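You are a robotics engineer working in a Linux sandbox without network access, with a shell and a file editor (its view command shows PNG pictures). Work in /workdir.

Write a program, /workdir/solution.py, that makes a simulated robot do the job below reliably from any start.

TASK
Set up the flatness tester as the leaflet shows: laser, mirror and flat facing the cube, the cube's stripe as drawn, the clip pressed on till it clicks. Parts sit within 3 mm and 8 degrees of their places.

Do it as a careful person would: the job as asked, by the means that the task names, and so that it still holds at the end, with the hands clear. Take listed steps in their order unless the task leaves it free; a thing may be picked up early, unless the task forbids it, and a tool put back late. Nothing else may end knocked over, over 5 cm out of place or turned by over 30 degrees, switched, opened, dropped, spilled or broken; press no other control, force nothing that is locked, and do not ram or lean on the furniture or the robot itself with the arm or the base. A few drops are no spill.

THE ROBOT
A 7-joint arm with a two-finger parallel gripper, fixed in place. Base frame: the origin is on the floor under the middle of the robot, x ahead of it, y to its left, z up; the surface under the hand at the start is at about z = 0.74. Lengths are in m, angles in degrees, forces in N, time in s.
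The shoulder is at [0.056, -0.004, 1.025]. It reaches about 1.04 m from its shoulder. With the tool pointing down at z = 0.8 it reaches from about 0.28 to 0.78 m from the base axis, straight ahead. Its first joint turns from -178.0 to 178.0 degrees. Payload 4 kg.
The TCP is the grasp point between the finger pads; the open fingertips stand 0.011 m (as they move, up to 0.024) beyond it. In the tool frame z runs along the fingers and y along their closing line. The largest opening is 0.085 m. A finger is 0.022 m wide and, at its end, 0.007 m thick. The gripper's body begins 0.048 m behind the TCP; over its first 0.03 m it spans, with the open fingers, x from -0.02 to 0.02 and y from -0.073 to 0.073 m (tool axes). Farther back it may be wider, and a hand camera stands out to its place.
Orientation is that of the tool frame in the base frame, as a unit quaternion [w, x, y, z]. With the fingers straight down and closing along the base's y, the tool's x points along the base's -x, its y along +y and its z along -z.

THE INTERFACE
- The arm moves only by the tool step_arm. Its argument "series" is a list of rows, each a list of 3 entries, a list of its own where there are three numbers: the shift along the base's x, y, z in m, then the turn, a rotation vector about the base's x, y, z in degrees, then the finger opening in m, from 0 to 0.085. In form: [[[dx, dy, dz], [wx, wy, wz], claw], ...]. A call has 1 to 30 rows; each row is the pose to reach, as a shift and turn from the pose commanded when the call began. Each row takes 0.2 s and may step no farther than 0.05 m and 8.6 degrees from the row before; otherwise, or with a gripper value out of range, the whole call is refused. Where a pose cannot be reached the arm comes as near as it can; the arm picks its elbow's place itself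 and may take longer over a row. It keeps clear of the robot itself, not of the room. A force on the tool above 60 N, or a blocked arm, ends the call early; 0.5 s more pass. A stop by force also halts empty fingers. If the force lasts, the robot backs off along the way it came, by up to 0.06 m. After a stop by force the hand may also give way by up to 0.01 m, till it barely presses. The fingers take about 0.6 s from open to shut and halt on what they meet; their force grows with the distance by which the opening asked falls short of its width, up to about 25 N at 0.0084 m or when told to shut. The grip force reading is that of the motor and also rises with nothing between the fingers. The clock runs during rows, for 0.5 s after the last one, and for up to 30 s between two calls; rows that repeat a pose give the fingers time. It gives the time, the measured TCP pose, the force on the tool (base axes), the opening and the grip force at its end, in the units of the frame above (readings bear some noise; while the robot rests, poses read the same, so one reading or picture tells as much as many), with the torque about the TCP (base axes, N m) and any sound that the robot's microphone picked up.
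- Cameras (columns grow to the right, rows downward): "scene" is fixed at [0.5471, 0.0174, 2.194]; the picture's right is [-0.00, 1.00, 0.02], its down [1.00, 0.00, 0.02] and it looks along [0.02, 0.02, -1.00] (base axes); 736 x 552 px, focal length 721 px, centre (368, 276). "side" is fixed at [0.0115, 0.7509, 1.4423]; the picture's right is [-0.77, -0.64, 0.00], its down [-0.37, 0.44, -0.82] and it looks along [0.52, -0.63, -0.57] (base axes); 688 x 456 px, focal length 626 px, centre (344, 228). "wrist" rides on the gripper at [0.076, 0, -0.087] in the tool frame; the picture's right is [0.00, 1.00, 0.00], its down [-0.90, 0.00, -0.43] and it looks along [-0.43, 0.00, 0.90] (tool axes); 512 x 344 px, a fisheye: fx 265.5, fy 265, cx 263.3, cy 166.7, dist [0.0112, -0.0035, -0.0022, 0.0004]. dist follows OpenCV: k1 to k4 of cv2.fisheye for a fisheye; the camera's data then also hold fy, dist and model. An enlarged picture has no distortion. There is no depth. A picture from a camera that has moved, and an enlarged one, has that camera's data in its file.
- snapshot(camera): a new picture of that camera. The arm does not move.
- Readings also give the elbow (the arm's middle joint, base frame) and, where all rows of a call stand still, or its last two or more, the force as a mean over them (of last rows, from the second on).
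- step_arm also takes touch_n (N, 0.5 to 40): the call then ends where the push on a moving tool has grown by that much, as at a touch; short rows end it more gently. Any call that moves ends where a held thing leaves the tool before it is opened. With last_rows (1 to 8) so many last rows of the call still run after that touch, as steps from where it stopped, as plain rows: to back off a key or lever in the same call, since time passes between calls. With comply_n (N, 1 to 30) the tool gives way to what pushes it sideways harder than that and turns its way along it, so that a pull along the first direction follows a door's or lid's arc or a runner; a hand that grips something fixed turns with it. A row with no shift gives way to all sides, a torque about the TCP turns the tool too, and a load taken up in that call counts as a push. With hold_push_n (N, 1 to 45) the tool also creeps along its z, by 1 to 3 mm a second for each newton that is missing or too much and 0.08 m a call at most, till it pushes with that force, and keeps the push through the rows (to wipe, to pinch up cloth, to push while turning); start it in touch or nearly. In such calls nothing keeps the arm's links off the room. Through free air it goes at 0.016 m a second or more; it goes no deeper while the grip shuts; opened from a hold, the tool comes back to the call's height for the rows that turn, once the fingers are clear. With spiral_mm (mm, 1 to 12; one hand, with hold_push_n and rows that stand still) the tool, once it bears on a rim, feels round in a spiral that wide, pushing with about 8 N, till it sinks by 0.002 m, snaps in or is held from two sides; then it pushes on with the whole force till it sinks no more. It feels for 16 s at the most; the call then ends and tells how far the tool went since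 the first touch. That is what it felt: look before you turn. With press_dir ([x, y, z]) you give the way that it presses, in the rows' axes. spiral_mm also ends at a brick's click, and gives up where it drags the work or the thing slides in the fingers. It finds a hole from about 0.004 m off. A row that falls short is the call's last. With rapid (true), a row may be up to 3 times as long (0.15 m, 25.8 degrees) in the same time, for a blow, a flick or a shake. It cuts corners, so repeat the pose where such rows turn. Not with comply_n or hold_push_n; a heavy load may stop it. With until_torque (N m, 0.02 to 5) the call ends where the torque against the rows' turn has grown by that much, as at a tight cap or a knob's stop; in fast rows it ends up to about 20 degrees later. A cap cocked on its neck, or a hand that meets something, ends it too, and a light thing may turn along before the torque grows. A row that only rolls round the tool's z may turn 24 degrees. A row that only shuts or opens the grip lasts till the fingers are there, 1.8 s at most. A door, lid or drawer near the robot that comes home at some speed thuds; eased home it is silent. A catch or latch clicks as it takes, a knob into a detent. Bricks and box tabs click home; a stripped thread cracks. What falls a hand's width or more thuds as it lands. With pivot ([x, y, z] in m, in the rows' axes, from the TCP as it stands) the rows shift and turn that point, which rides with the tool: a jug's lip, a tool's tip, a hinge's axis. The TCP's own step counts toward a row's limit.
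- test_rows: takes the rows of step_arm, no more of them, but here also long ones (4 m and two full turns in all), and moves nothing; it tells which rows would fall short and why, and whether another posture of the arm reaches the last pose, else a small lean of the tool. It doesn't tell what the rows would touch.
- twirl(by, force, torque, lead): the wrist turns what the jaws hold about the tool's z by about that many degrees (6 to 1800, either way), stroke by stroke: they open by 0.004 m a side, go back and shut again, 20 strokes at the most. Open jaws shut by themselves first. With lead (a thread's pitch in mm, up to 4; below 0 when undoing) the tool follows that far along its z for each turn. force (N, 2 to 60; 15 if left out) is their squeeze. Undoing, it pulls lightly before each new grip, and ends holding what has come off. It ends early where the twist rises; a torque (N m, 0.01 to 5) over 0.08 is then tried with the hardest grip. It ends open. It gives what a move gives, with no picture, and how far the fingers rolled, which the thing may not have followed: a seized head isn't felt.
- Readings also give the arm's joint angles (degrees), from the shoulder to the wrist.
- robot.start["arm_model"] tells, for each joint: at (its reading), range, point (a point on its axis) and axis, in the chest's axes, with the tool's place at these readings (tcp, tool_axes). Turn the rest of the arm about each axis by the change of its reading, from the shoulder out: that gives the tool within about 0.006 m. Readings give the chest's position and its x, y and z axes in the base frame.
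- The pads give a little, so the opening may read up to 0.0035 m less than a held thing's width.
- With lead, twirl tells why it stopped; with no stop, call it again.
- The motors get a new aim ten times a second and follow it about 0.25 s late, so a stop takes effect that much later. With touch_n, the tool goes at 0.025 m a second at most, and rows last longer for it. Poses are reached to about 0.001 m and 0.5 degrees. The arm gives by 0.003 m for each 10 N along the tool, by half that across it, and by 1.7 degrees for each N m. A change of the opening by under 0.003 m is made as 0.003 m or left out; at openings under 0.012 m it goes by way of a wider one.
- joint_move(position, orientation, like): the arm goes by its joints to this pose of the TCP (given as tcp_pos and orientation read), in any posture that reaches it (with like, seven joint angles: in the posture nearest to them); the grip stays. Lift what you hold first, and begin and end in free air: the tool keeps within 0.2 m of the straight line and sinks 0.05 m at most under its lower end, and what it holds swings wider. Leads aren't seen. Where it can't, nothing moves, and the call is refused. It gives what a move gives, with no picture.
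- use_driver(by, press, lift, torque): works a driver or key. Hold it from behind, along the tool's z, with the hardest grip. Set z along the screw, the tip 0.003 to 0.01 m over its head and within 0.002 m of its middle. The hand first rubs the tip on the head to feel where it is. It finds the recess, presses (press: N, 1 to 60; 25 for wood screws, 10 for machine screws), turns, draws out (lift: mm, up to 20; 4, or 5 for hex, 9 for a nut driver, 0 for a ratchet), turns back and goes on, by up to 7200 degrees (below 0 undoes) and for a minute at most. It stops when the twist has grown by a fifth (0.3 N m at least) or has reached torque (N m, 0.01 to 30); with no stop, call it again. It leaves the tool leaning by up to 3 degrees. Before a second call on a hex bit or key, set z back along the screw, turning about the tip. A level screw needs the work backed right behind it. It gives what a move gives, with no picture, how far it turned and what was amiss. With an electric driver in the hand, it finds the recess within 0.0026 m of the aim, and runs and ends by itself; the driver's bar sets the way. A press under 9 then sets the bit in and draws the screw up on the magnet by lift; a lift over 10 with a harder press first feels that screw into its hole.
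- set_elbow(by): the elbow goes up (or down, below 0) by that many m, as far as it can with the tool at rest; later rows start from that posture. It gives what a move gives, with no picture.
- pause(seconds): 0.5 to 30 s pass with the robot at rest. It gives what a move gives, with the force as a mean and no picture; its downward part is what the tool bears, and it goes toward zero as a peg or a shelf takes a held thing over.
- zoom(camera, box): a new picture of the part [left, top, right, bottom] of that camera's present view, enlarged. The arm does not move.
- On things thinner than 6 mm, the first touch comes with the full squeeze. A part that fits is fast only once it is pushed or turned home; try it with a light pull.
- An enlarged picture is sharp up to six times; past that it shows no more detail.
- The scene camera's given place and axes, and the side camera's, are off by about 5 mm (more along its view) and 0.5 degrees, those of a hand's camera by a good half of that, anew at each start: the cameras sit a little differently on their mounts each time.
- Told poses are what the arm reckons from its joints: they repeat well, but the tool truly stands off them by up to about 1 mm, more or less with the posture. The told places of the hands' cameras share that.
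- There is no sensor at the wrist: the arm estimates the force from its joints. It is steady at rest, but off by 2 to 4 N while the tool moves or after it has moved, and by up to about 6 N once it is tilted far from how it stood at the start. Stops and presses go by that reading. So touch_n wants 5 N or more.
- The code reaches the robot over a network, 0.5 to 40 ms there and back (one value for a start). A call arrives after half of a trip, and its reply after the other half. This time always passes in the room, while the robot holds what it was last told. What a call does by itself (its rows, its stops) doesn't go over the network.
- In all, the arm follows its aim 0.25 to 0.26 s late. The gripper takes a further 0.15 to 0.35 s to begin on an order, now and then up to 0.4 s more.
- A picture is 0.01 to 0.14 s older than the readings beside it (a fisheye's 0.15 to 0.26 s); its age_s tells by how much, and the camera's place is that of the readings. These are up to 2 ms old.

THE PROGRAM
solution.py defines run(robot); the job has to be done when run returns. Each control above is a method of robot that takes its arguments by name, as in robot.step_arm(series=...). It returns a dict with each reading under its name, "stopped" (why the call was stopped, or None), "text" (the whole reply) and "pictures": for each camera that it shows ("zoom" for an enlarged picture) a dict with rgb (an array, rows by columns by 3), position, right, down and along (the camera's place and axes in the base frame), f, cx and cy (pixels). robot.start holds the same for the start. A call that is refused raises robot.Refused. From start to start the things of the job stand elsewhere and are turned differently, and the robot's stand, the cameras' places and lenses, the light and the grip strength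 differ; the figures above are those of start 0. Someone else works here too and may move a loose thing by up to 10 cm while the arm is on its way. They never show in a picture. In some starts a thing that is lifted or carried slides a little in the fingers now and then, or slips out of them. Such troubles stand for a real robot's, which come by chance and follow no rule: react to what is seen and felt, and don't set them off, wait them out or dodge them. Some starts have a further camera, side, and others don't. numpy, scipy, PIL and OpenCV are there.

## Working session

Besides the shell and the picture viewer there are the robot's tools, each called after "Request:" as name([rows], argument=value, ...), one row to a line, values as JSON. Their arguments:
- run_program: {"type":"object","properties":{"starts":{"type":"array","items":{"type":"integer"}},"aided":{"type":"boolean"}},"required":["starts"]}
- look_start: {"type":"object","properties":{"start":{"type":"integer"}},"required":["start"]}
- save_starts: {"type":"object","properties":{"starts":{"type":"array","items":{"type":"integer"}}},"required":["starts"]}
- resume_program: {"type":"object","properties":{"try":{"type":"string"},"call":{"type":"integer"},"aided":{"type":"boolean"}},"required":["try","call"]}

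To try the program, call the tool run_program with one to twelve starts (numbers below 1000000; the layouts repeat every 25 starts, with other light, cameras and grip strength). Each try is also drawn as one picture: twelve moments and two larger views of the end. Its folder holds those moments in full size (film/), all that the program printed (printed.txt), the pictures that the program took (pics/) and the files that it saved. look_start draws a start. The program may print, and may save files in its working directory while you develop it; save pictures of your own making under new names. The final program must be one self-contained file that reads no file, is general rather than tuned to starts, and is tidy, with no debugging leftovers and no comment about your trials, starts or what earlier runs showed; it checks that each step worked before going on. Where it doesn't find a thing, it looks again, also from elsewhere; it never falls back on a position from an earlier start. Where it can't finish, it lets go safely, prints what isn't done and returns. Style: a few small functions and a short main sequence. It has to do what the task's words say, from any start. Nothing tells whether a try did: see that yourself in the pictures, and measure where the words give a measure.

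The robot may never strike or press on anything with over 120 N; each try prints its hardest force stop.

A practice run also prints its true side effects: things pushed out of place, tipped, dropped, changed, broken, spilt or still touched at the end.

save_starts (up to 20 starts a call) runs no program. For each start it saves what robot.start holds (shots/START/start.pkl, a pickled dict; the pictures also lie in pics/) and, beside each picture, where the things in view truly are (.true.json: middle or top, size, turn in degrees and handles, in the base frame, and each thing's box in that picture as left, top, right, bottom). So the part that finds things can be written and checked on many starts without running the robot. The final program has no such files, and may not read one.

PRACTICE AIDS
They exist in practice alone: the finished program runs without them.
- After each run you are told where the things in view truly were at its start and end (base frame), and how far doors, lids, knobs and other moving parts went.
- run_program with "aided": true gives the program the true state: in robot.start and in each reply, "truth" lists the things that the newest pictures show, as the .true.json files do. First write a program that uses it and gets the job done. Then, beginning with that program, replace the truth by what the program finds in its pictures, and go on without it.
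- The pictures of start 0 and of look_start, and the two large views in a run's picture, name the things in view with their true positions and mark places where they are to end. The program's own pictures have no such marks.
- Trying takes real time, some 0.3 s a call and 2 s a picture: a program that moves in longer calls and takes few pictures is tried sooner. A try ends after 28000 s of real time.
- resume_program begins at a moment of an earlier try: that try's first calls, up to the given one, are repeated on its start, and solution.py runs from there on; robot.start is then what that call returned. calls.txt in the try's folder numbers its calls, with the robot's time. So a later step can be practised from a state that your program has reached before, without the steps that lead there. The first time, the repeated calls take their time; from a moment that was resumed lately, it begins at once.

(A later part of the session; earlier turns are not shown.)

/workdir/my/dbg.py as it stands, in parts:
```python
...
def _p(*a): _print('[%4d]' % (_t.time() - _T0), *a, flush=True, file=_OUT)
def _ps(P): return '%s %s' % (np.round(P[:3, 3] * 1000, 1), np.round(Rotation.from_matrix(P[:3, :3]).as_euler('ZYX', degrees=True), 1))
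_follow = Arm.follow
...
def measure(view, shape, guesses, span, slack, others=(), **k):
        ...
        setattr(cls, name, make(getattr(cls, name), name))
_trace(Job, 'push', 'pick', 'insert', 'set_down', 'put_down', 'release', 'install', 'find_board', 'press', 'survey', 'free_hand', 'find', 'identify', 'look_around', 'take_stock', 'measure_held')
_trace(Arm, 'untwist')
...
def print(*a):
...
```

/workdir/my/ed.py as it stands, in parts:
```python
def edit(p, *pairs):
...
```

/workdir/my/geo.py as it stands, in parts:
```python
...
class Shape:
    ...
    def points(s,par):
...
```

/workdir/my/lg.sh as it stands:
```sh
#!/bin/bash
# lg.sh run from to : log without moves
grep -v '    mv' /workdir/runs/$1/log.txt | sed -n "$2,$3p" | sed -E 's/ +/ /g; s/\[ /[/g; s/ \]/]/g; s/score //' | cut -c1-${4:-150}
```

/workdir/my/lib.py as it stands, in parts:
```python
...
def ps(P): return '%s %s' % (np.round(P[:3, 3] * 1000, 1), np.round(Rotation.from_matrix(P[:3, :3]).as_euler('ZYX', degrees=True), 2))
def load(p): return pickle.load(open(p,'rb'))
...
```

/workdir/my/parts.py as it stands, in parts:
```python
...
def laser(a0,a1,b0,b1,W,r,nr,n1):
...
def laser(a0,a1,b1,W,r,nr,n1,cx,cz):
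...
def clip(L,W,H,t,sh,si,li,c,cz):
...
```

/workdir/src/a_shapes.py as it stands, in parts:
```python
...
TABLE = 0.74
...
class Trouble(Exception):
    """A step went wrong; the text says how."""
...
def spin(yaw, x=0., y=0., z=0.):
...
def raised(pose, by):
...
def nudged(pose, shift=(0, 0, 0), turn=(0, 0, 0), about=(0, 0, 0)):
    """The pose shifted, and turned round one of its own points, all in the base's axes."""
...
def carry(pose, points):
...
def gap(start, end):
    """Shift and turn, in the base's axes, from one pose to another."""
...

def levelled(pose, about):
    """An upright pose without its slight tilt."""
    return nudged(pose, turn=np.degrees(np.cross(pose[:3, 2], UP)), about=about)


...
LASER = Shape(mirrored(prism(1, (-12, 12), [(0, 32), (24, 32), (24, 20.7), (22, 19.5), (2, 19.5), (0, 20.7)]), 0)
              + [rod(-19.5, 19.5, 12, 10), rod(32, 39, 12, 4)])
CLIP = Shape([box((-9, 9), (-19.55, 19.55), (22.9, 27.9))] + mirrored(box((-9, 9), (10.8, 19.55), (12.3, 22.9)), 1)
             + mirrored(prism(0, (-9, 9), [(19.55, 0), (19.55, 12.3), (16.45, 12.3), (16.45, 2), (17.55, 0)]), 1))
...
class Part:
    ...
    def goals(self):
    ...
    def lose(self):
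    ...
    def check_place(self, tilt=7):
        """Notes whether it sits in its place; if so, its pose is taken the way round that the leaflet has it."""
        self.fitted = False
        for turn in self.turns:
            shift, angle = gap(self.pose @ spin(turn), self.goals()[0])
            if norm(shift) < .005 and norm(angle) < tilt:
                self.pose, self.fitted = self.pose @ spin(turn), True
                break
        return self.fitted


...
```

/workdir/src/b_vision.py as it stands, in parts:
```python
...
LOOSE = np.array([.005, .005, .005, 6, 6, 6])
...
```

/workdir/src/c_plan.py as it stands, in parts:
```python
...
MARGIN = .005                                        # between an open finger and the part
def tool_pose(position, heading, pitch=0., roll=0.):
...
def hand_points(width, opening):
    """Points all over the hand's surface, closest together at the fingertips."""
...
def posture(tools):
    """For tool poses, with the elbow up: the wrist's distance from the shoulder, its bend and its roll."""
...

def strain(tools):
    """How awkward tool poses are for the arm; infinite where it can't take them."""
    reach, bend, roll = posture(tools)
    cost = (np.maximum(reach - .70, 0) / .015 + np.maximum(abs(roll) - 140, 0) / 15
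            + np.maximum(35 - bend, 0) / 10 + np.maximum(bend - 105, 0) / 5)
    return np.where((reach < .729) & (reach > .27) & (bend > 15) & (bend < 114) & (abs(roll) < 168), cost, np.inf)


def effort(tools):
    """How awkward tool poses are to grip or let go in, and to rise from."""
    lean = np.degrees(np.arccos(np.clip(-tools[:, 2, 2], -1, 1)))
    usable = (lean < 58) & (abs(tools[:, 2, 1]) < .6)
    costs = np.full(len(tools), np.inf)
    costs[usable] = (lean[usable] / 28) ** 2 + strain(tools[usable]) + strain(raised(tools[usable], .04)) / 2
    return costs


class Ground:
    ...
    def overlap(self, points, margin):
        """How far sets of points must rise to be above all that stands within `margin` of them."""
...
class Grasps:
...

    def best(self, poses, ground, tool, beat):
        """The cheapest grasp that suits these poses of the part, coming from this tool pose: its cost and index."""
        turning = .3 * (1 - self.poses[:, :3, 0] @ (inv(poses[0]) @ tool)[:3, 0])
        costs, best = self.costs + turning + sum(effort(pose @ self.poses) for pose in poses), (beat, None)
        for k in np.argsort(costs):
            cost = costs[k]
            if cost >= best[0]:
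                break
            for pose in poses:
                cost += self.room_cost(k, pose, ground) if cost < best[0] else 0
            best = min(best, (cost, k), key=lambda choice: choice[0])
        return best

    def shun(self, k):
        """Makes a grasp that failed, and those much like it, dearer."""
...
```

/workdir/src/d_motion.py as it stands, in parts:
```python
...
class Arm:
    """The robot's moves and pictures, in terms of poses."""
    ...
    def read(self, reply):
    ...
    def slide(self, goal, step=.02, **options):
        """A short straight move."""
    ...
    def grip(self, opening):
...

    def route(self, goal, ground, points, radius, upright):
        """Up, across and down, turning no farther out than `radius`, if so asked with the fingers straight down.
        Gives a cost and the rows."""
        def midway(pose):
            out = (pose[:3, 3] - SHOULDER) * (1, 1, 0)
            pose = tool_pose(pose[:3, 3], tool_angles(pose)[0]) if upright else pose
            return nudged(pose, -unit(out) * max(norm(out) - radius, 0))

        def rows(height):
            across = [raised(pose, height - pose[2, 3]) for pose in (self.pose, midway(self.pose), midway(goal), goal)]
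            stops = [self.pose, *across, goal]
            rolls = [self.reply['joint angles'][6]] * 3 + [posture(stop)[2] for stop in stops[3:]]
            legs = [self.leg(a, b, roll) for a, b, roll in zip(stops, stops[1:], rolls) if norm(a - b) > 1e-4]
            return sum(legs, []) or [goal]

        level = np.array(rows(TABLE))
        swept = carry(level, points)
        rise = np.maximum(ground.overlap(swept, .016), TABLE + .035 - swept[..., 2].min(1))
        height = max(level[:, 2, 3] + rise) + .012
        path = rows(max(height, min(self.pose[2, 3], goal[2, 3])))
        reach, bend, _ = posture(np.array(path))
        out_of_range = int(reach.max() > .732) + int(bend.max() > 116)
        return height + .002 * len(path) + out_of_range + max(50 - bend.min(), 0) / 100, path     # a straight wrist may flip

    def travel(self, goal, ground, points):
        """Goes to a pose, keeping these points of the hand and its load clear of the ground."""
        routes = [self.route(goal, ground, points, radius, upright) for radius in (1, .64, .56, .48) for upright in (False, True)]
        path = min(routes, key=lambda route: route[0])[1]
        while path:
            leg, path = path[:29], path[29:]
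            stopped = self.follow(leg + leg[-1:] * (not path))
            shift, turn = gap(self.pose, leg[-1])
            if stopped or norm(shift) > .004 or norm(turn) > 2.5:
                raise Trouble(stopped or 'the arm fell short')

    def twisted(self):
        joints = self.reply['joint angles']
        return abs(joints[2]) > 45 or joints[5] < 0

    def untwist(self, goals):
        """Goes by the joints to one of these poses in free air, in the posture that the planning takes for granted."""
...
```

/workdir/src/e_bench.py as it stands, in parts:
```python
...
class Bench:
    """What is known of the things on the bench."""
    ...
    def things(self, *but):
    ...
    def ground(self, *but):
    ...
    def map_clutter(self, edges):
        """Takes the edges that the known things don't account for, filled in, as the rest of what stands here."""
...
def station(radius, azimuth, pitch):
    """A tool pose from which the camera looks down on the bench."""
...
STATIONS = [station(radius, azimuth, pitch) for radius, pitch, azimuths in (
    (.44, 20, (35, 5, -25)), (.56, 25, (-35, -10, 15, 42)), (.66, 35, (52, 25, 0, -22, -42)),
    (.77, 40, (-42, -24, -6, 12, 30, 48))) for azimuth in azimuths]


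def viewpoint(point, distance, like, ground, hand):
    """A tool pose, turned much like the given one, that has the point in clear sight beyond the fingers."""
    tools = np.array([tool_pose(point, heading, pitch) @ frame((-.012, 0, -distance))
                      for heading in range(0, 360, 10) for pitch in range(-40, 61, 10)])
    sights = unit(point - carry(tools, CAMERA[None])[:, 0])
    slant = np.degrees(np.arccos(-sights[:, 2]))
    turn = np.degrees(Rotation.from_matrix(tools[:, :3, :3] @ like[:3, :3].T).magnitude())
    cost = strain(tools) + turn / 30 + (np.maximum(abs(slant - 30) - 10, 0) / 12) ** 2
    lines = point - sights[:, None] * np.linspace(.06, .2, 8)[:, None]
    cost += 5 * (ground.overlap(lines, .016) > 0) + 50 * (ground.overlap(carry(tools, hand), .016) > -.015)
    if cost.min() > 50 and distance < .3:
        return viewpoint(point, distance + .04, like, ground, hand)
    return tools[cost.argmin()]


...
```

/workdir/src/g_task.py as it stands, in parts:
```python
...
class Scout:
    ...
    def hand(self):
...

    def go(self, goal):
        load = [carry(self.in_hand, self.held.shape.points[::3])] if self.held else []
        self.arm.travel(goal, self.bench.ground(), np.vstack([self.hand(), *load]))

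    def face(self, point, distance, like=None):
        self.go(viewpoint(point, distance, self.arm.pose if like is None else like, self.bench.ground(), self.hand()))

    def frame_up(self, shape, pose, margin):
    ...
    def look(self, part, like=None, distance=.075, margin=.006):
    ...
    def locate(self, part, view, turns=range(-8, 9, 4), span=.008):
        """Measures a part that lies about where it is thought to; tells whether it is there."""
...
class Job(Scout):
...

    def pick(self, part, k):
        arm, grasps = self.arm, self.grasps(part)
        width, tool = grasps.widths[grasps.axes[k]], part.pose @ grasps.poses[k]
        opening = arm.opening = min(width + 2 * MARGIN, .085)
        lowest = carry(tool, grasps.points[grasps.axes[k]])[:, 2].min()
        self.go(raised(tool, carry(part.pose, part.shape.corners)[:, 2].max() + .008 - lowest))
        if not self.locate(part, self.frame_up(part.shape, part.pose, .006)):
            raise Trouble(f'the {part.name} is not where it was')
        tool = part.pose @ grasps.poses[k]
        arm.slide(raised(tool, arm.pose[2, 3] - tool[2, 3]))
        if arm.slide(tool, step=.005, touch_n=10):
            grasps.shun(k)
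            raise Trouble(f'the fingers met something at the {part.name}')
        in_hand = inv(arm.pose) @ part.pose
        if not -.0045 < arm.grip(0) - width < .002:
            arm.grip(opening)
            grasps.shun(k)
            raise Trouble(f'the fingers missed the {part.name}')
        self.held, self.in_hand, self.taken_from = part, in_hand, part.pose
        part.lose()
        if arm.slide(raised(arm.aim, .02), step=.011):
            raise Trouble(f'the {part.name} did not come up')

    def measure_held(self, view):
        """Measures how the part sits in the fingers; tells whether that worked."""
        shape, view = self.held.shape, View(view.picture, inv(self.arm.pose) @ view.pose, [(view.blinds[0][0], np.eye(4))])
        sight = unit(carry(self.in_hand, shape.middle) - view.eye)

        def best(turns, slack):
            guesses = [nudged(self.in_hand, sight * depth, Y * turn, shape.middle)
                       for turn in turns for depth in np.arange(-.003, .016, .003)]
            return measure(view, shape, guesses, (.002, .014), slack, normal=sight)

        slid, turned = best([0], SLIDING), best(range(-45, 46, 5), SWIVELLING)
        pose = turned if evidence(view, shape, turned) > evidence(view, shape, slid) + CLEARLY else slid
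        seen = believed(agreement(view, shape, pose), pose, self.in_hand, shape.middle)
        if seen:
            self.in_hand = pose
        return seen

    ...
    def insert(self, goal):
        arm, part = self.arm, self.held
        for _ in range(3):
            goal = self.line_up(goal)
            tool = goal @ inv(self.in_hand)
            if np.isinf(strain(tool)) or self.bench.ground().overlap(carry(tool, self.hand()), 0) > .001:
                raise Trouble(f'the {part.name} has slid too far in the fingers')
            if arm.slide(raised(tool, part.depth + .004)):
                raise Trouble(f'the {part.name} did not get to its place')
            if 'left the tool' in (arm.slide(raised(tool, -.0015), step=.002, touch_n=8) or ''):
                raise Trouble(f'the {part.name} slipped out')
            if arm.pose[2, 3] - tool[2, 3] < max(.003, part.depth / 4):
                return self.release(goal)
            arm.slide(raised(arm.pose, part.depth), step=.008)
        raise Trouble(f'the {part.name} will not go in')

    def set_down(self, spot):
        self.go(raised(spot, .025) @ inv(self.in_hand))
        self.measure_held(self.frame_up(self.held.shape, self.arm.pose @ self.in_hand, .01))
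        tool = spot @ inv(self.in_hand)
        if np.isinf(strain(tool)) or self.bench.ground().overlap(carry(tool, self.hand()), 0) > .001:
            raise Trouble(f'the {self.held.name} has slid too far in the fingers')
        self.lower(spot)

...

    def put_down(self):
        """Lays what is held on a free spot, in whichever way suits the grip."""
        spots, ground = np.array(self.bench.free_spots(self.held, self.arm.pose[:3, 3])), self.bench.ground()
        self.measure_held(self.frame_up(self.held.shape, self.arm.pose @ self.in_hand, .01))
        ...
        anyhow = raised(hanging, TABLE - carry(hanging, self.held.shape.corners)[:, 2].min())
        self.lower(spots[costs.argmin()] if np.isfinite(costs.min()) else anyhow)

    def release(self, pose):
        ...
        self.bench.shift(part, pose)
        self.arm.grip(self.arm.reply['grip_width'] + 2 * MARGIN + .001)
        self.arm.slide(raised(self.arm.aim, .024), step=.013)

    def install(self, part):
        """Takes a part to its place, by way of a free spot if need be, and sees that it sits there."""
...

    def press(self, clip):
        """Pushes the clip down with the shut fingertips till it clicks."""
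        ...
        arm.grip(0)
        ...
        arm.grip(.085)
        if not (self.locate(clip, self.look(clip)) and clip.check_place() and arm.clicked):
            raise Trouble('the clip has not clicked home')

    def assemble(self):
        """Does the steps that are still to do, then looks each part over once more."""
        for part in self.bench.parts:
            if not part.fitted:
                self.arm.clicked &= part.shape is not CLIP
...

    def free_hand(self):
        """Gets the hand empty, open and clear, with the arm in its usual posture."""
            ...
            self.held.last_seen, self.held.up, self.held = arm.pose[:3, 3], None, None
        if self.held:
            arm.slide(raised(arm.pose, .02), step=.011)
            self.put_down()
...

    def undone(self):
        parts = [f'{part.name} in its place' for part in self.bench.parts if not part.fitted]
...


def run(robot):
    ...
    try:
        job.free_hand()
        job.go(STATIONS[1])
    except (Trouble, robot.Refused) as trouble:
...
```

```bash
cd /workdir; cat > my/t23.py <<'E'
exec(open('/workdir/my/lib.py').read())
R='/workdir/runs/018_start10/'
b=Bench(); e=load(R+'end.pkl')
for p in (b.board,b.block,*b.parts): p.pose,p.last_seen,p.fitted=e[p.name]
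b.map_clutter(load(R+'survey2.pkl')['edges'])
a=Arm.__new__(Arm); a.pose=tool_pose((.4619,.6132,1.0249),-127,40); a.reply={'joint angles':[68,35,18,76,-15,31,6]}
goal=tool_pose((.5182,-.2,.7957),-130,40)
print(posture(a.pose),posture(goal))
for radius in (1,.64,.56,.48):
    for up in (False,True):
        c,path=a.route(goal,b.ground(),hand_points(.085,.085),radius,up); r,be,ro=posture(np.array(path))
        print(radius,up,'%.3f'%c,len(path),'reach %.3f'%r.max(),'bend',np.round(be[::2]).astype(int))
E
python3 my/t23.py
```

```text
(np.float64(0.5849430437130202), np.float64(30.048736155625875), np.float64(-9.695627304677)) (np.float64(0.4830807625779279), np.float64(52.27431506642203), np.float64(138.81153741219416))
1 False 1.376 27 reach 0.571 bend [24 14  5  4 12 19 26 30 34 37 42 48 56 52]
1 True 2.365 39 reach 0.744 bend [ 25  14   6  31  59 100  75  65  57  51  47  45  44  44  46  50  47  49  56  52]
0.64 False 1.345 27 reach 0.570 bend [24 13  4  7 14 21 28 32 35 36 39 44 51 52]
0.64 True 1.355 36 reach 0.649 bend [24 13  4 24 46 67 57 50 45 41 39 39 40 42 47 44 47 54]
0.56 False 3.427 72 reach 0.850 bend [ 24  13   4  17  30  44  59  75  95 111 118 124 129 131 132 131 129 125 119  95  78  64  51  38  28  22  21  25  32  37  38  38  38  42  47  54]
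0.56 True 1.353 35 reach 0.570 bend [24 13  4 21 38 54 48 43 39 37 36 37 40 44 44 44 50 52]
0.48 False 3.425 71 reach 0.814 bend [ 24  13   4  17  30  44  58  73  89 112 119 124 129 132 132 132 129 124 100  85  72  59  47  38  31  30  32  36  43  45  41  39  41  46  53  52]
0.48 True 1.351 34 reach 0.570 bend [24 13  4 15 28 39 42 37 34 33 33 35 39 45 42 46 54]
```

```bash
cd /workdir; for s in 0 3 4 5 6 11; do echo == $s; grep 'PRINT\|identify\b.*False\|LOOK_AR' runs/013_start$s/log.txt | head -4 | cut -c1-120; grep -m1 -B6 'PRINT' runs/013_start$s/log.txt | grep -v fit# | sed -E 's/ +/ /g; s/ e \[.*\] t/ t/' | cut -c1-110 | tail -4; done; for s in 015_start0 018_start1 018_start2 018_start7 018_start8 018_start9 018_start10 018_start11 018_start29; do echo == $s; grep 'identify False\|LOOK_AR' runs/$s/log.txt | head -3 | cut -c1-120; done
```

```text
== 0
[ 554] PRINT Looking again: the mirror was not found
[1112] PRINT Looking again: the cradle was not found
[1579] PRINT Looking again: the cube is not in the hand as it was
[1664] PRINT Looking again: stopped in row 5: the held thing left the tool; the commanded pose is now the measured one
[ 548] IDENTIFY mirror
[ 550] mv3 [ 684.8 -109.3 820.3] [140 -10 0] t196 
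[ 554] PRINT Looking again: the mirror was not found
== 3
[ 640] PRINT Looking again: the mirror was not found
[1478] PRINT Looking again: the clip did not stay where it was put
[2101] PRINT Looking again: the clip was not found
[2371] PRINT Looking again: there is no room to grip the cradle
[ 635] IDENTIFY mirror
[ 636] mv3 [418.2 514.7 838.3] [170 0 0] t228 
[ 640] PRINT Looking again: the mirror was not found
== 4
[ 999] PRINT Looking again: the clip has slid too far in the fingers
[1651] PRINT The flatness tester is set up.
[ 994] mv3 [473.1 221.5 787.4] [-1 45 0] t504 
[ 994] INSERT
[ 997] mv18 [587.8 19.3 854.4] [ -5 -45 0] t509 
[ 999] PRINT Looking again: the clip has slid too far in the fingers
== 5
[ 651] PRINT Looking again: the lens was not found
[1254] PRINT Looking again: there is no room to grip the cradle
[1463] PRINT Looking again: there is no room to grip the cradle
[1756] PRINT Looking again: there is no room to grip the cradle
[ 646] IDENTIFY lens
[ 648] mv3 [ 542.4 -445.3 838.6] [50 0 0] t237 
[ 651] PRINT Looking again: the lens was not found
== 6
[1136] PRINT Looking again: the arm fell short
[1143] PRINT Looking again: the arm fell short
[1145] PRINT Looking again: the arm fell short
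[1147] PRINT Looking again: the arm fell short
[1134] plan seat axis 1 costs 1.0 [('0.1', np.float64(0.0), [-134.0, 10.0, -0.0]), ('0.1', np.float64(0.0), [-
[1134] PICK seat
[1136] mv10 [752.8 146.3 824. ] [-149 7 0] t461 ['out of reach, approached as far as the arm can: row 6 (row 6
[1136] PRINT Looking again: the arm fell short
== 11
[ 864] PRINT Looking again: the seat is not where it was
[1187] PRINT Looking again: the seat has slid too far in the fingers
[1305] PRINT Looking again: the board was not found
[1877] PRINT Looking again: the board is not where it was
[ 858] plan seat axis 0 costs 0.6 [('0.0', np.float64(0.0), [86.0, -0.0, 0.0]), ('0.0', np.float64(0.0), [-178
[ 858] PICK seat
[ 862] mv9 [479.4 283.1 796.2] [86 0 0] t391 
[ 864] PRINT Looking again: the seat is not where it was
== 015_start0
== 018_start1
[1769] LOOK_AROUND
[1789]  -> identify False [589.6 155.8 756.5] [87.2  0.3 -0.4] 
[1794]  -> identify False [588.4  81.5 755.9] [87.3  0.2 -0.4] 
== 018_start2
== 018_start7
[1194] LOOK_AROUND
== 018_start8
== 018_start9
== 018_start10
[1099]  -> identify False [392.6 136.8 737.5] [-103.5    0.    -0.1] 
[1099] LOOK_AROUND
[1136]  -> identify False [394.4 134.  740.2] [76.6  0.  -0.1] 
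== 018_start11
[1656] LOOK_AROUND
[1678]  -> identify False [635.1 180.7 756.2] [92.3 -0.  -0.1] 
[1683]  -> identify False [629.3 253.9 755.9] [91.6  0.  -0.1] 
== 018_start29
```

```bash
cd /workdir; my/lg.sh 018_start10 1 600 150 | grep -B6 -A26 -m1 'identify False'
```

```text
[1085] -> find None [368.2 -138.6 738.] [-109.7 -0.1 0.] 
[1085] FIND screen holder
[1088] IDENTIFY screen holder
[1094] fit#32 locate HOLDER 0.71/317 [392.6 136.8 737.5] [-103.5 0. -0.1] moved [-1.8 2.8 -2.6] [0. 0. -0.1]
[1098] fit#33 locate HOLDER 0.01/-275 [384.2 140. 737.5] [-111.5 0. -0.1] moved [-8.4 3.2 0.] [0. -0. -8.]
[1099] fit#34 lean HOLDER 0.13/-141 [360. 167.8 746.9] [-142.9 34.7 -44.1] moved [-22.7 14.2 2.4] [52. 14. -15.7]
[1099] -> identify False [392.6 136.8 737.5] [-103.5 0. -0.1] 
[1099] LOOK_AROUND
[1113] IDENTIFY screen holder
[1119] fit#35 locate HOLDER 0.73/349 [406.4 -46.2 737.6] [-143.1 -0.1 -0.1] moved [-1.2 0.1 -1.9] [0.2 0.1 0.]
[1124] fit#36 locate HOLDER 0.79/384 [408.1 -48. 738.] [-143.4 -0.1 -0.] moved [1.7 -1.8 0.4] [-0.1 -0.1 -0.3]
[1125] -> identify True [408.1 -48. 738.] [-143.4 -0.1 -0.] 
[1125] -> find None [408.1 -48. 738.] [-143.4 -0.1 -0.] 
[1125] FIND lens holder
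[1127] IDENTIFY lens holder
[1133] fit#37 locate HOLDER 0.03/-254 [384.6 146. 738.9] [-4.1 0.2 -0.3] moved [-9.7 12.1 -1.2] [-0. 0.4 99.2]
[1135] fit#38 lean HOLDER 0.15/-152 [364.5 140. 740.9] [-15.5 20.7 -33.5] moved [-12.8 1.5 -1.8] [-28.8 25.2 -4.9]
[1136] -> identify False [394.4 134. 740.2] [76.6 0. -0.1] 
[1136] LOOK_AROUND
[1148] IDENTIFY lens holder
[1154] fit#39 locate HOLDER 0.71/334 [327.1 168.3 738.1] [65.1 0.1 -0.1] moved [-1.5 -0.2 -1.3] [0. -0.1 -179.7]
[1158] fit#40 locate HOLDER 0.77/389 [329.3 167.5 737.9] [64.7 0.1 -0.1] moved [2.2 -0.8 -0.2] [-0. 0. -0.4]
[1158] -> identify True [329.3 167.5 737.9] [64.7 0.1 -0.1] 
[1158] -> find None [329.3 167.5 737.9] [64.7 0.1 -0.1] 
[1158] INSTALL cradle
[1159] plan cradle axis 0 costs 1.1 [('0.2', 0.0, [-134.0, -5.0, 0.0]), ('0.0', 0.0, [-178.0, -5.0, 0.0])] tcp [0. -1.8 36.6] [613.4 199.3 754.5] [92.
[1159] PICK cradle
[1163] fit#41 locate CRADLE 0.81/394 [350.5 230.4 739.6] [135.7 0. 0.1] moved [-0. 0.3 0.2] [0. 0. -0.]
[1168] INSERT
[1173] MEASURE_HELD
[1173] fit#42 best CRADLE 0.74/346 [1.3 0.1 35.9] [-90. -0.2 174.9] moved [2.8 0.1 -4.8] [0. 0. -0.]
[1174] fit#43 best CRADLE 0.74/346 [1.3 0.1 35.9] [-90. -0.2 174.9] moved [2.8 0.1 -4.8] [0. 0.1 -0.]
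[1174] -> held True [1.3 0.1 35.9] [-90. -0.2 174.9]
```

```bash
cd /workdir; for d in runs/0*; do if [ -f $d/log.txt ]; then n=$(grep -c 'not where it was\|has left its place' $d/log.txt); [ $n -gt 0 ] && { echo == $d; grep 'INSTALL\|PRINT' $d/log.txt | sed -E 's/^\[ *[0-9]+\] //; s/INSTALL //; s/PRINT Looking again://' | tr '\n' ';' | cut -c1-520; echo; }; fi; done; for d in runs/00*; do grep -H 'not where\|moved' $d/printed.txt 2>/dev/null | head -2 | cut -c1-160; done
```

```text
== runs/013_start11
cradle;seat; the seat is not where it was;cradle;seat; the seat has slid too far in the fingers; the board was not found;cradle; the board is not where it was;cradle;seat; the fingers missed the seat;seat; the fingers missed the seat;seat; the fingers missed the seat;seat; the fingers missed the seat;seat; there is no room to grip the seat;seat; there is no room to grip the seat;cradle;seat; there is no room to grip the seat;seat; there is no room to grip the seat;seat; there is no room to grip the seat;seat; there

== runs/013_start5
 the lens was not found;cradle; there is no room to grip the cradle;cradle; there is no room to grip the cradle;cradle; there is no room to grip the cradle;cradle;seat;cube;laser;clip; the clip is not where it was;clip;flat holder;mirror holder;screen holder;lens holder;flat;mirror;screen;lens;PRINT The flatness tester is set up.;

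== runs/013_start6
cradle;seat; the arm fell short; the arm fell short; the arm fell short; the arm fell short; it found no way there; nothing moved;seat;cube;laser;clip;flat holder;mirror holder;screen holder;lens holder;flat;mirror;screen;lens; the seat has left its place;PRINT The flatness tester is set up.;

== runs/018_start1
cradle; the board is not where it was;cradle;seat;cube;laser;clip;flat holder; the flat holder has slid too far in the fingers;flat holder;mirror holder;screen holder;lens holder;flat;mirror;screen;lens; the laser has left its place;laser; the cradle is not where it was; the cradle was not found; the cradle was not found;

== runs/018_start10
cradle;seat;cube;laser;clip;flat holder;mirror holder;screen holder;lens holder;flat;mirror;screen;lens; the laser has left its place;laser; the cradle is not where it was; the cradle was not found; the arm fell short; the cradle was not found; the cradle was not found;

== runs/018_start11
cradle;seat;cube;laser;clip;flat holder;mirror holder;screen holder;lens holder;flat;mirror;screen;lens; the laser has left its place;laser; the cradle is not where it was; the cradle was not found; the arm fell short; the arm fell short; the arm fell short;

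== runs/018_start9
cradle; the board is not where it was; the arm fell short;cradle;seat;cube;laser;clip;flat holder;mirror holder;screen holder;lens holder;flat;mirror;screen;lens;PRINT The flatness tester is set up.;

runs/007_start0/printed.txt:[  60]  fit#1 calibrate BOARD score 0.97 [462.9  84.5 739. ] [148.4  -0.5   0.2] moved [-3.1 -4.5 -1. ] [ 0.1  0.5 -0.6]
runs/007_start0/printed.txt:[  64]  fit#2 calibrate BOARD score 0.96 [466.2  83.8 739.6] [148.3   0.2   0.2] moved [ 0.2 -5.1 -0.4] [-0.3 -0.  -0.7]
runs/008_start0/printed.txt:[  48]  fit#1 calibrate BOARD score 0.97 [461.6  85.9 738. ] [148.6  -0.6   0.1] moved [-4.3 -3.2 -2. ] [ 0.3  0.6 -0.4]
runs/008_start0/printed.txt:[  52]  fit#2 calibrate BOARD score 0.97 [463.4  84.9 736.9] [148.6  -0.2   0.4] moved [-2.5 -4.1 -3.1] [-0.2  0.4 -0.4]
```

```bash
cd /workdir; python3 - <<'E'
exec(open('my/ed.py').read())
edit('src/a_shapes.py',
(("        self.fitted = False\n        for turn in self.turns:","        return self.fitted"),'''        self.fitted, goal, middle = False, self.goals()[0], self.shape.middle
        weights = (.2, 1, 1) if self.shape is LASER else 1            # it is set level where it lies
        for pose in (self.pose @ spin(turn) for turn in self.turns):
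            if norm(carry(pose, middle) - carry(goal, middle)) < .005 and norm(gap(pose, goal)[1] @ goal[:3, :3] * weights) < tilt:
                self.pose, self.fitted = pose, True
                break
'''),
("def levelled(pose, about):","def lean(pose):\n    return np.degrees(np.arccos(np.minimum(abs(pose[..., 2, 2]), 1)))\n\n\ndef levelled(pose, about):"))
edit('src/c_plan.py',
("def strain(tools):",'''def in_range(tools):
    reach, bend, roll = posture(tools)
    return np.all((reach < .733) & (bend < 116) & (abs(roll) < 174))


def strain(tools):'''),
('''    lean = np.degrees(np.arccos(np.clip(-tools[:, 2, 2], -1, 1)))
    usable = (lean < 58) & (abs(tools[:, 2, 1]) < .6)
''','''    usable = (tools[:, 2, 2] < -.53) & (abs(tools[:, 2, 1]) < .6)
'''),
("(lean[usable] / 28) ** 2","(lean(tools[usable]) / 28) ** 2"),
("def best(self, poses, ground, tool, beat):","def best(self, poses, ground, tool, beat=np.inf, axes=(0, 1, 2)):"),
("        for k in np.argsort(costs):\n","        costs[~np.isin(self.axes, axes)] = np.inf\n        for k in np.argsort(costs):\n"))
edit('src/d_motion.py',
(("    def route(","        def midway"),'''    def route(self, goal, ground, points, radius, upright, lowest):
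        """Up, across at the `lowest` height or above, and down, turning no farther out than `radius`, if so asked
        with the fingers straight down. Gives a cost and the rows."""
'''),
(("        path = rows(max(height, min(","    def travel"),'''        height = max(max(level[:, 2, 3] + rise) + .012, lowest)
        path = rows(height)
        reach, bend, _ = posture(np.array(path))
        out_of_range = 2 * (reach.max() > .732) + 2 * (bend.max() > 116)
        straight = max(50 - bend.min(), 0) / 100 + max(20 - bend.min(), 0) / 20           # a straight wrist may flip
        return height + .002 * len(path) + out_of_range + straight, path

'''),
("        height = max(level[:, 2, 3] + rise) + .012\n",""),
("        routes = [self.route(goal, ground, points, radius, upright) for radius in (1, .64, .56, .48) for upright in (False, True)]\n        path = min(routes, key=lambda route: route[0])[1]\n",
'''        low, high = sorted((self.pose[2, 3], goal[2, 3]))
        ways = itertools.product((1, .64, .56, .48), (False, True), (low, high) if high > low + .05 else [low])
        path = min((self.route(goal, ground, points, *way) for way in ways), key=lambda route: route[0])[1]
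'''),
('''    def twisted(self):
        joints = self.reply['joint angles']
        return abs(joints[2]) > 45 or joints[5] < 0
''','''    def twisted(self, limit=45):
        joints = self.reply['joint angles']
        return abs(joints[2]) > limit or joints[5] < 0
'''))
edit('src/e_bench.py',
("    cost = strain(tools) + turn / 30 +","    cost = strain(tools) + turn / 30 + lean(tools) / 30 +"),
("for azimuth in azimuths]\n","for azimuth in azimuths]\nHOME = station(.58, 0, 15)\n"))
edit('src/g_task.py',
(("    def go(self, goal):","    def face("),'''    def travel(self, goal):
        load = [carry(self.in_hand, self.held.shape.points[::3])] if self.held else []
        self.arm.travel(goal, self.bench.ground(), np.vstack([self.hand(), *load]))

    def straighten(self):
        """Brings the arm back to its usual posture, well above the bench."""
        with suppress(Trouble):
            self.travel(HOME)
        self.arm.untwist([HOME, *STATIONS[3:7]])

    def go(self, goal):
        self.travel(goal)
        if self.arm.twisted(limit=100):
            self.straighten()
            self.travel(goal)

'''),
(("    def pick(self, part, k):","    def measure_held"),'''    def take_hold(self, part, k):
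        """Shuts the fingers on a part, which sets it level if it sits in its place; gives its pose in the hand."""
        arm, grasps = self.arm, self.grasps(part)
        width, tool = grasps.widths[grasps.axes[k]], part.pose @ grasps.poses[k]
        opening = arm.opening = min(width + 2 * MARGIN, .085)
        lowest = carry(tool, grasps.points[grasps.axes[k]])[:, 2].min()
        self.go(raised(tool, carry(part.pose, part.shape.corners)[:, 2].max() + .008 - lowest))
        if not self.locate(part, self.frame_up(part.shape, part.pose, .006)):
            raise Trouble(f'the {part.name} is not where it was')
        pose = levelled(part.pose, part.shape.middle) if part.fitted else part.pose
        tool = pose @ grasps.poses[k]
        arm.slide(raised(tool, arm.pose[2, 3] - tool[2, 3]))
        if arm.slide(tool, step=.005, touch_n=10):
            grasps.shun(k)
            raise Trouble(f'the fingers met something at the {part.name}')
        in_hand = inv(arm.pose) @ pose
        if not -.0045 < arm.grip(0) - width < .002:
            arm.grip(opening)
            grasps.shun(k)
            raise Trouble(f'the fingers missed the {part.name}')
        part.pose = pose
        return in_hand

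    def let_go(self):
        self.arm.grip(self.arm.reply['grip_width'] + 2 * MARGIN + .001)
        self.arm.slide(raised(self.arm.aim, .024), step=.013)

    def pick(self, part, k):
        self.in_hand = self.take_hold(part, k)
        self.held, self.taken_from = part, part.pose
        part.lose()
        if self.arm.slide(raised(self.arm.aim, .02), step=.011):
            raise Trouble(f'the {part.name} did not come up')

    def tool_for(self, pose):
        """The tool pose that brings what is held to this pose."""
        tool = pose @ inv(self.in_hand)
        if not in_range(tool) or self.bench.ground().overlap(carry(tool, self.hand()), 0) > .001:
            raise Trouble(f'the {self.held.name} has slid too far in the fingers')
        return tool

'''),
('''            tool = goal @ inv(self.in_hand)
            if np.isinf(strain(tool)) or self.bench.ground().overlap(carry(tool, self.hand()), 0) > .001:
                raise Trouble(f'the {part.name} has slid too far in the fingers')
''','''            tool = self.tool_for(goal)
'''),
(("        tool = spot @ inv(self.in_hand)\n        if np.isinf","    def put_down"),'''        self.lower(spot, self.tool_for(spot))

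    def lower(self, spot, tool):
        self.go(raised(tool, .02))
        self.arm.slide(raised(tool, -.002), step=.003, touch_n=8)
        self.release(spot)

'''),
("        self.lower(spots[costs.argmin()] if np.isfinite(costs.min()) else anyhow)\n","        spot = spots[costs.argmin()] if np.isfinite(costs.min()) else anyhow\n        self.lower(spot, spot @ inv(self.in_hand))\n"),
('''        self.arm.grip(self.arm.reply['grip_width'] + 2 * MARGIN + .001)
        self.arm.slide(raised(self.arm.aim, .024), step=.013)

    def install''','''        self.let_go()

    def inspect(self, part):
        """Sees that a part still sits in its place; gives the picture."""
        view = self.look(part)
        if not (self.locate(part, view) and part.check_place()):
            part.fitted = False
            raise Trouble(f'the {part.name} has left its place')
        return view

    def install'''),
("    def press(self, clip):",'''    def level(self, laser):
        """The laser can roll in its cradle; a squeeze on an end block sets it level again."""
        for _ in range(4):
            view, flat = self.inspect(laser), levelled(laser.pose, LASER.middle)
            rolled = [nudged(flat, turn=flat[:3, 0] * roll, about=LASER.middle) for roll in range(-32, 33, 4)]
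            laser.pose = measure(view, LASER, rolled, .004, LOOSE / 2, self.bench.things(laser))
            k = self.grasps(laser).best([flat], self.bench.ground(laser), self.arm.pose, axes=[1])[1]
            if lean(laser.pose) < 3.5 or k is None:
                return
            self.take_hold(laser, k)
            self.let_go()

    def press(self, clip):'''),
('''        if not (self.locate(clip, self.look(clip)) and clip.check_place() and arm.clicked):
''','''        self.inspect(clip)
        if not arm.clicked:
'''),
(("        for part in self.bench.parts:\n            if not part.fitted:","    def free_hand"),'''        laser = next(part for part in self.bench.parts if part.shape is LASER)
        for part in self.bench.parts:
            if not part.fitted:
                self.arm.clicked &= part.shape is not CLIP
                self.install(part)
                if part.shape in (LASER, CLIP):
                    self.level(laser)
            if part.shape is CLIP and not self.arm.clicked:
                self.press(part)
        self.level(laser)
        for part in self.bench.parts:
            self.inspect(part)

'''),
(("        if self.held:\n            arm.slide(raised(arm.pose, .02)","    def undone"),'''        arm.slide(raised(arm.pose, max(TABLE + .14 - arm.pose[2, 3], 0)), step=.015)
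        if arm.twisted():
            self.straighten()
        if self.held:
            self.put_down()
        arm.opening = .085

'''),
("        job.go(STATIONS[1])","        job.go(HOME)"))
edit('my/dbg.py',("'push', 'pick',","'push', 'level', 'take_hold', 'straighten', 'pick',"),
("def _ps(P): return","import warnings as _w; _w.filterwarnings('ignore', 'Gimbal')\ndef _ps(P): return"))
E
sed -i 's/a.route(goal,b.ground(),hand_points(.085,.085),radius,up)/a.route(goal,b.ground(),hand_points(.085,.085),radius,up,low)/; s/^for radius in (1,.64,.56,.48):/for radius,low in itertools.product((1,.56),(.79,1.02)):/' my/t23.py; python3 my/t23.py; sed -n '/def route/,/def travel/p' src/d_motion.py | tail -16; python3 -c "
exec(open('/workdir/my/lib.py').read()); print(ps(HOME),posture(HOME))"
```

```text
(np.float64(0.5849430437130202), np.float64(30.048736155625875), np.float64(-9.695627304677)) (np.float64(0.4830807625779279), np.float64(52.27431506642203), np.float64(138.81153741219416))
1 False 2.289 27 reach 0.571 bend [24 14  5  4 12 19 26 30 34 37 42 48 56 52]
1 True 4.076 39 reach 0.744 bend [ 25  14   6  31  59 100  75  65  57  51  47  45  44  44  46  50  47  49  56  52]
1 False 1.419 27 reach 0.583 bend [29 23 20 20 25 33 43 52 60 67 75 66 58 52]
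1 True 3.305 39 reach 0.794 bend [ 29  56  90 113 114  91  83  78  75  74  73  73  75  77  73  72  75  66  58  52]
0.56 False 6.230 72 reach 0.850 bend [ 24  13   4  17  30  44  59  75  95 111 118 124 129 131 132 131 129 125 119  95  78  64  51  38  28  22  21  25  32  37  38  38  38  42  47  54]
0.56 True 2.156 35 reach 0.570 bend [24 13  4 21 38 54 48 43 39 37 36 37 40 44 44 44 50 52]
0.56 False 1.724 29 reach 0.583 bend [29 23 18 15 15 23 33 44 54 61 68 75 66 58 52]
0.56 True 1.299 36 reach 0.637 bend [29 49 67 84 78 74 72 71 71 71 73 75 75 72 73 70 62 55]
            stops = [self.pose, *across, goal]
            rolls = [self.reply['joint angles'][6]] * 3 + [posture(stop)[2] for stop in stops[3:]]
            legs = [self.leg(a, b, roll) for a, b, roll in zip(stops, stops[1:], rolls) if norm(a - b) > 1e-4]
            return sum(legs, []) or [goal]

        level = np.array(rows(TABLE))
        swept = carry(level, points)
        rise = np.maximum(ground.overlap(swept, .016), TABLE + .035 - swept[..., 2].min(1))
        height = max(max(level[:, 2, 3] + rise) + .012, lowest)
        path = rows(height)
        reach, bend, _ = posture(np.array(path))
        out_of_range = 2 * (reach.max() > .732) + 2 * (bend.max() > 116)
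        straight = max(50 - bend.min(), 0) / 100 + max(20 - bend.min(), 0) / 20           # a straight wrist may flip
        return height + .002 * len(path) + out_of_range + straight, path

    def travel(self, goal, ground, points):
[ 529.1    0.  1036.3] [ -0. -15. 180.] (np.float64(0.4976109444321476), np.float64(56.35914489349368), np.float64(-1.0676116460087232e-14))
```

```bash
cd /workdir; ls; wc -l src/*.py; cat my/build.sh; ls runs | tail -5
```

```text
__pycache__
my
pics
runs
shots
solution.py
src
src_v1
src_v2
start0
  269 src/a_shapes.py
  197 src/b_vision.py
  200 src/c_plan.py
  119 src/d_motion.py
  103 src/e_bench.py
  146 src/f_survey.py
  473 src/g_task.py
 1507 total
#!/bin/bash
cd /workdir; cat src/*.py "$@" > solution.py; python3 -m py_compile solution.py && wc -l solution.py
018_start2
018_start29
018_start7
018_start8
018_start9
```

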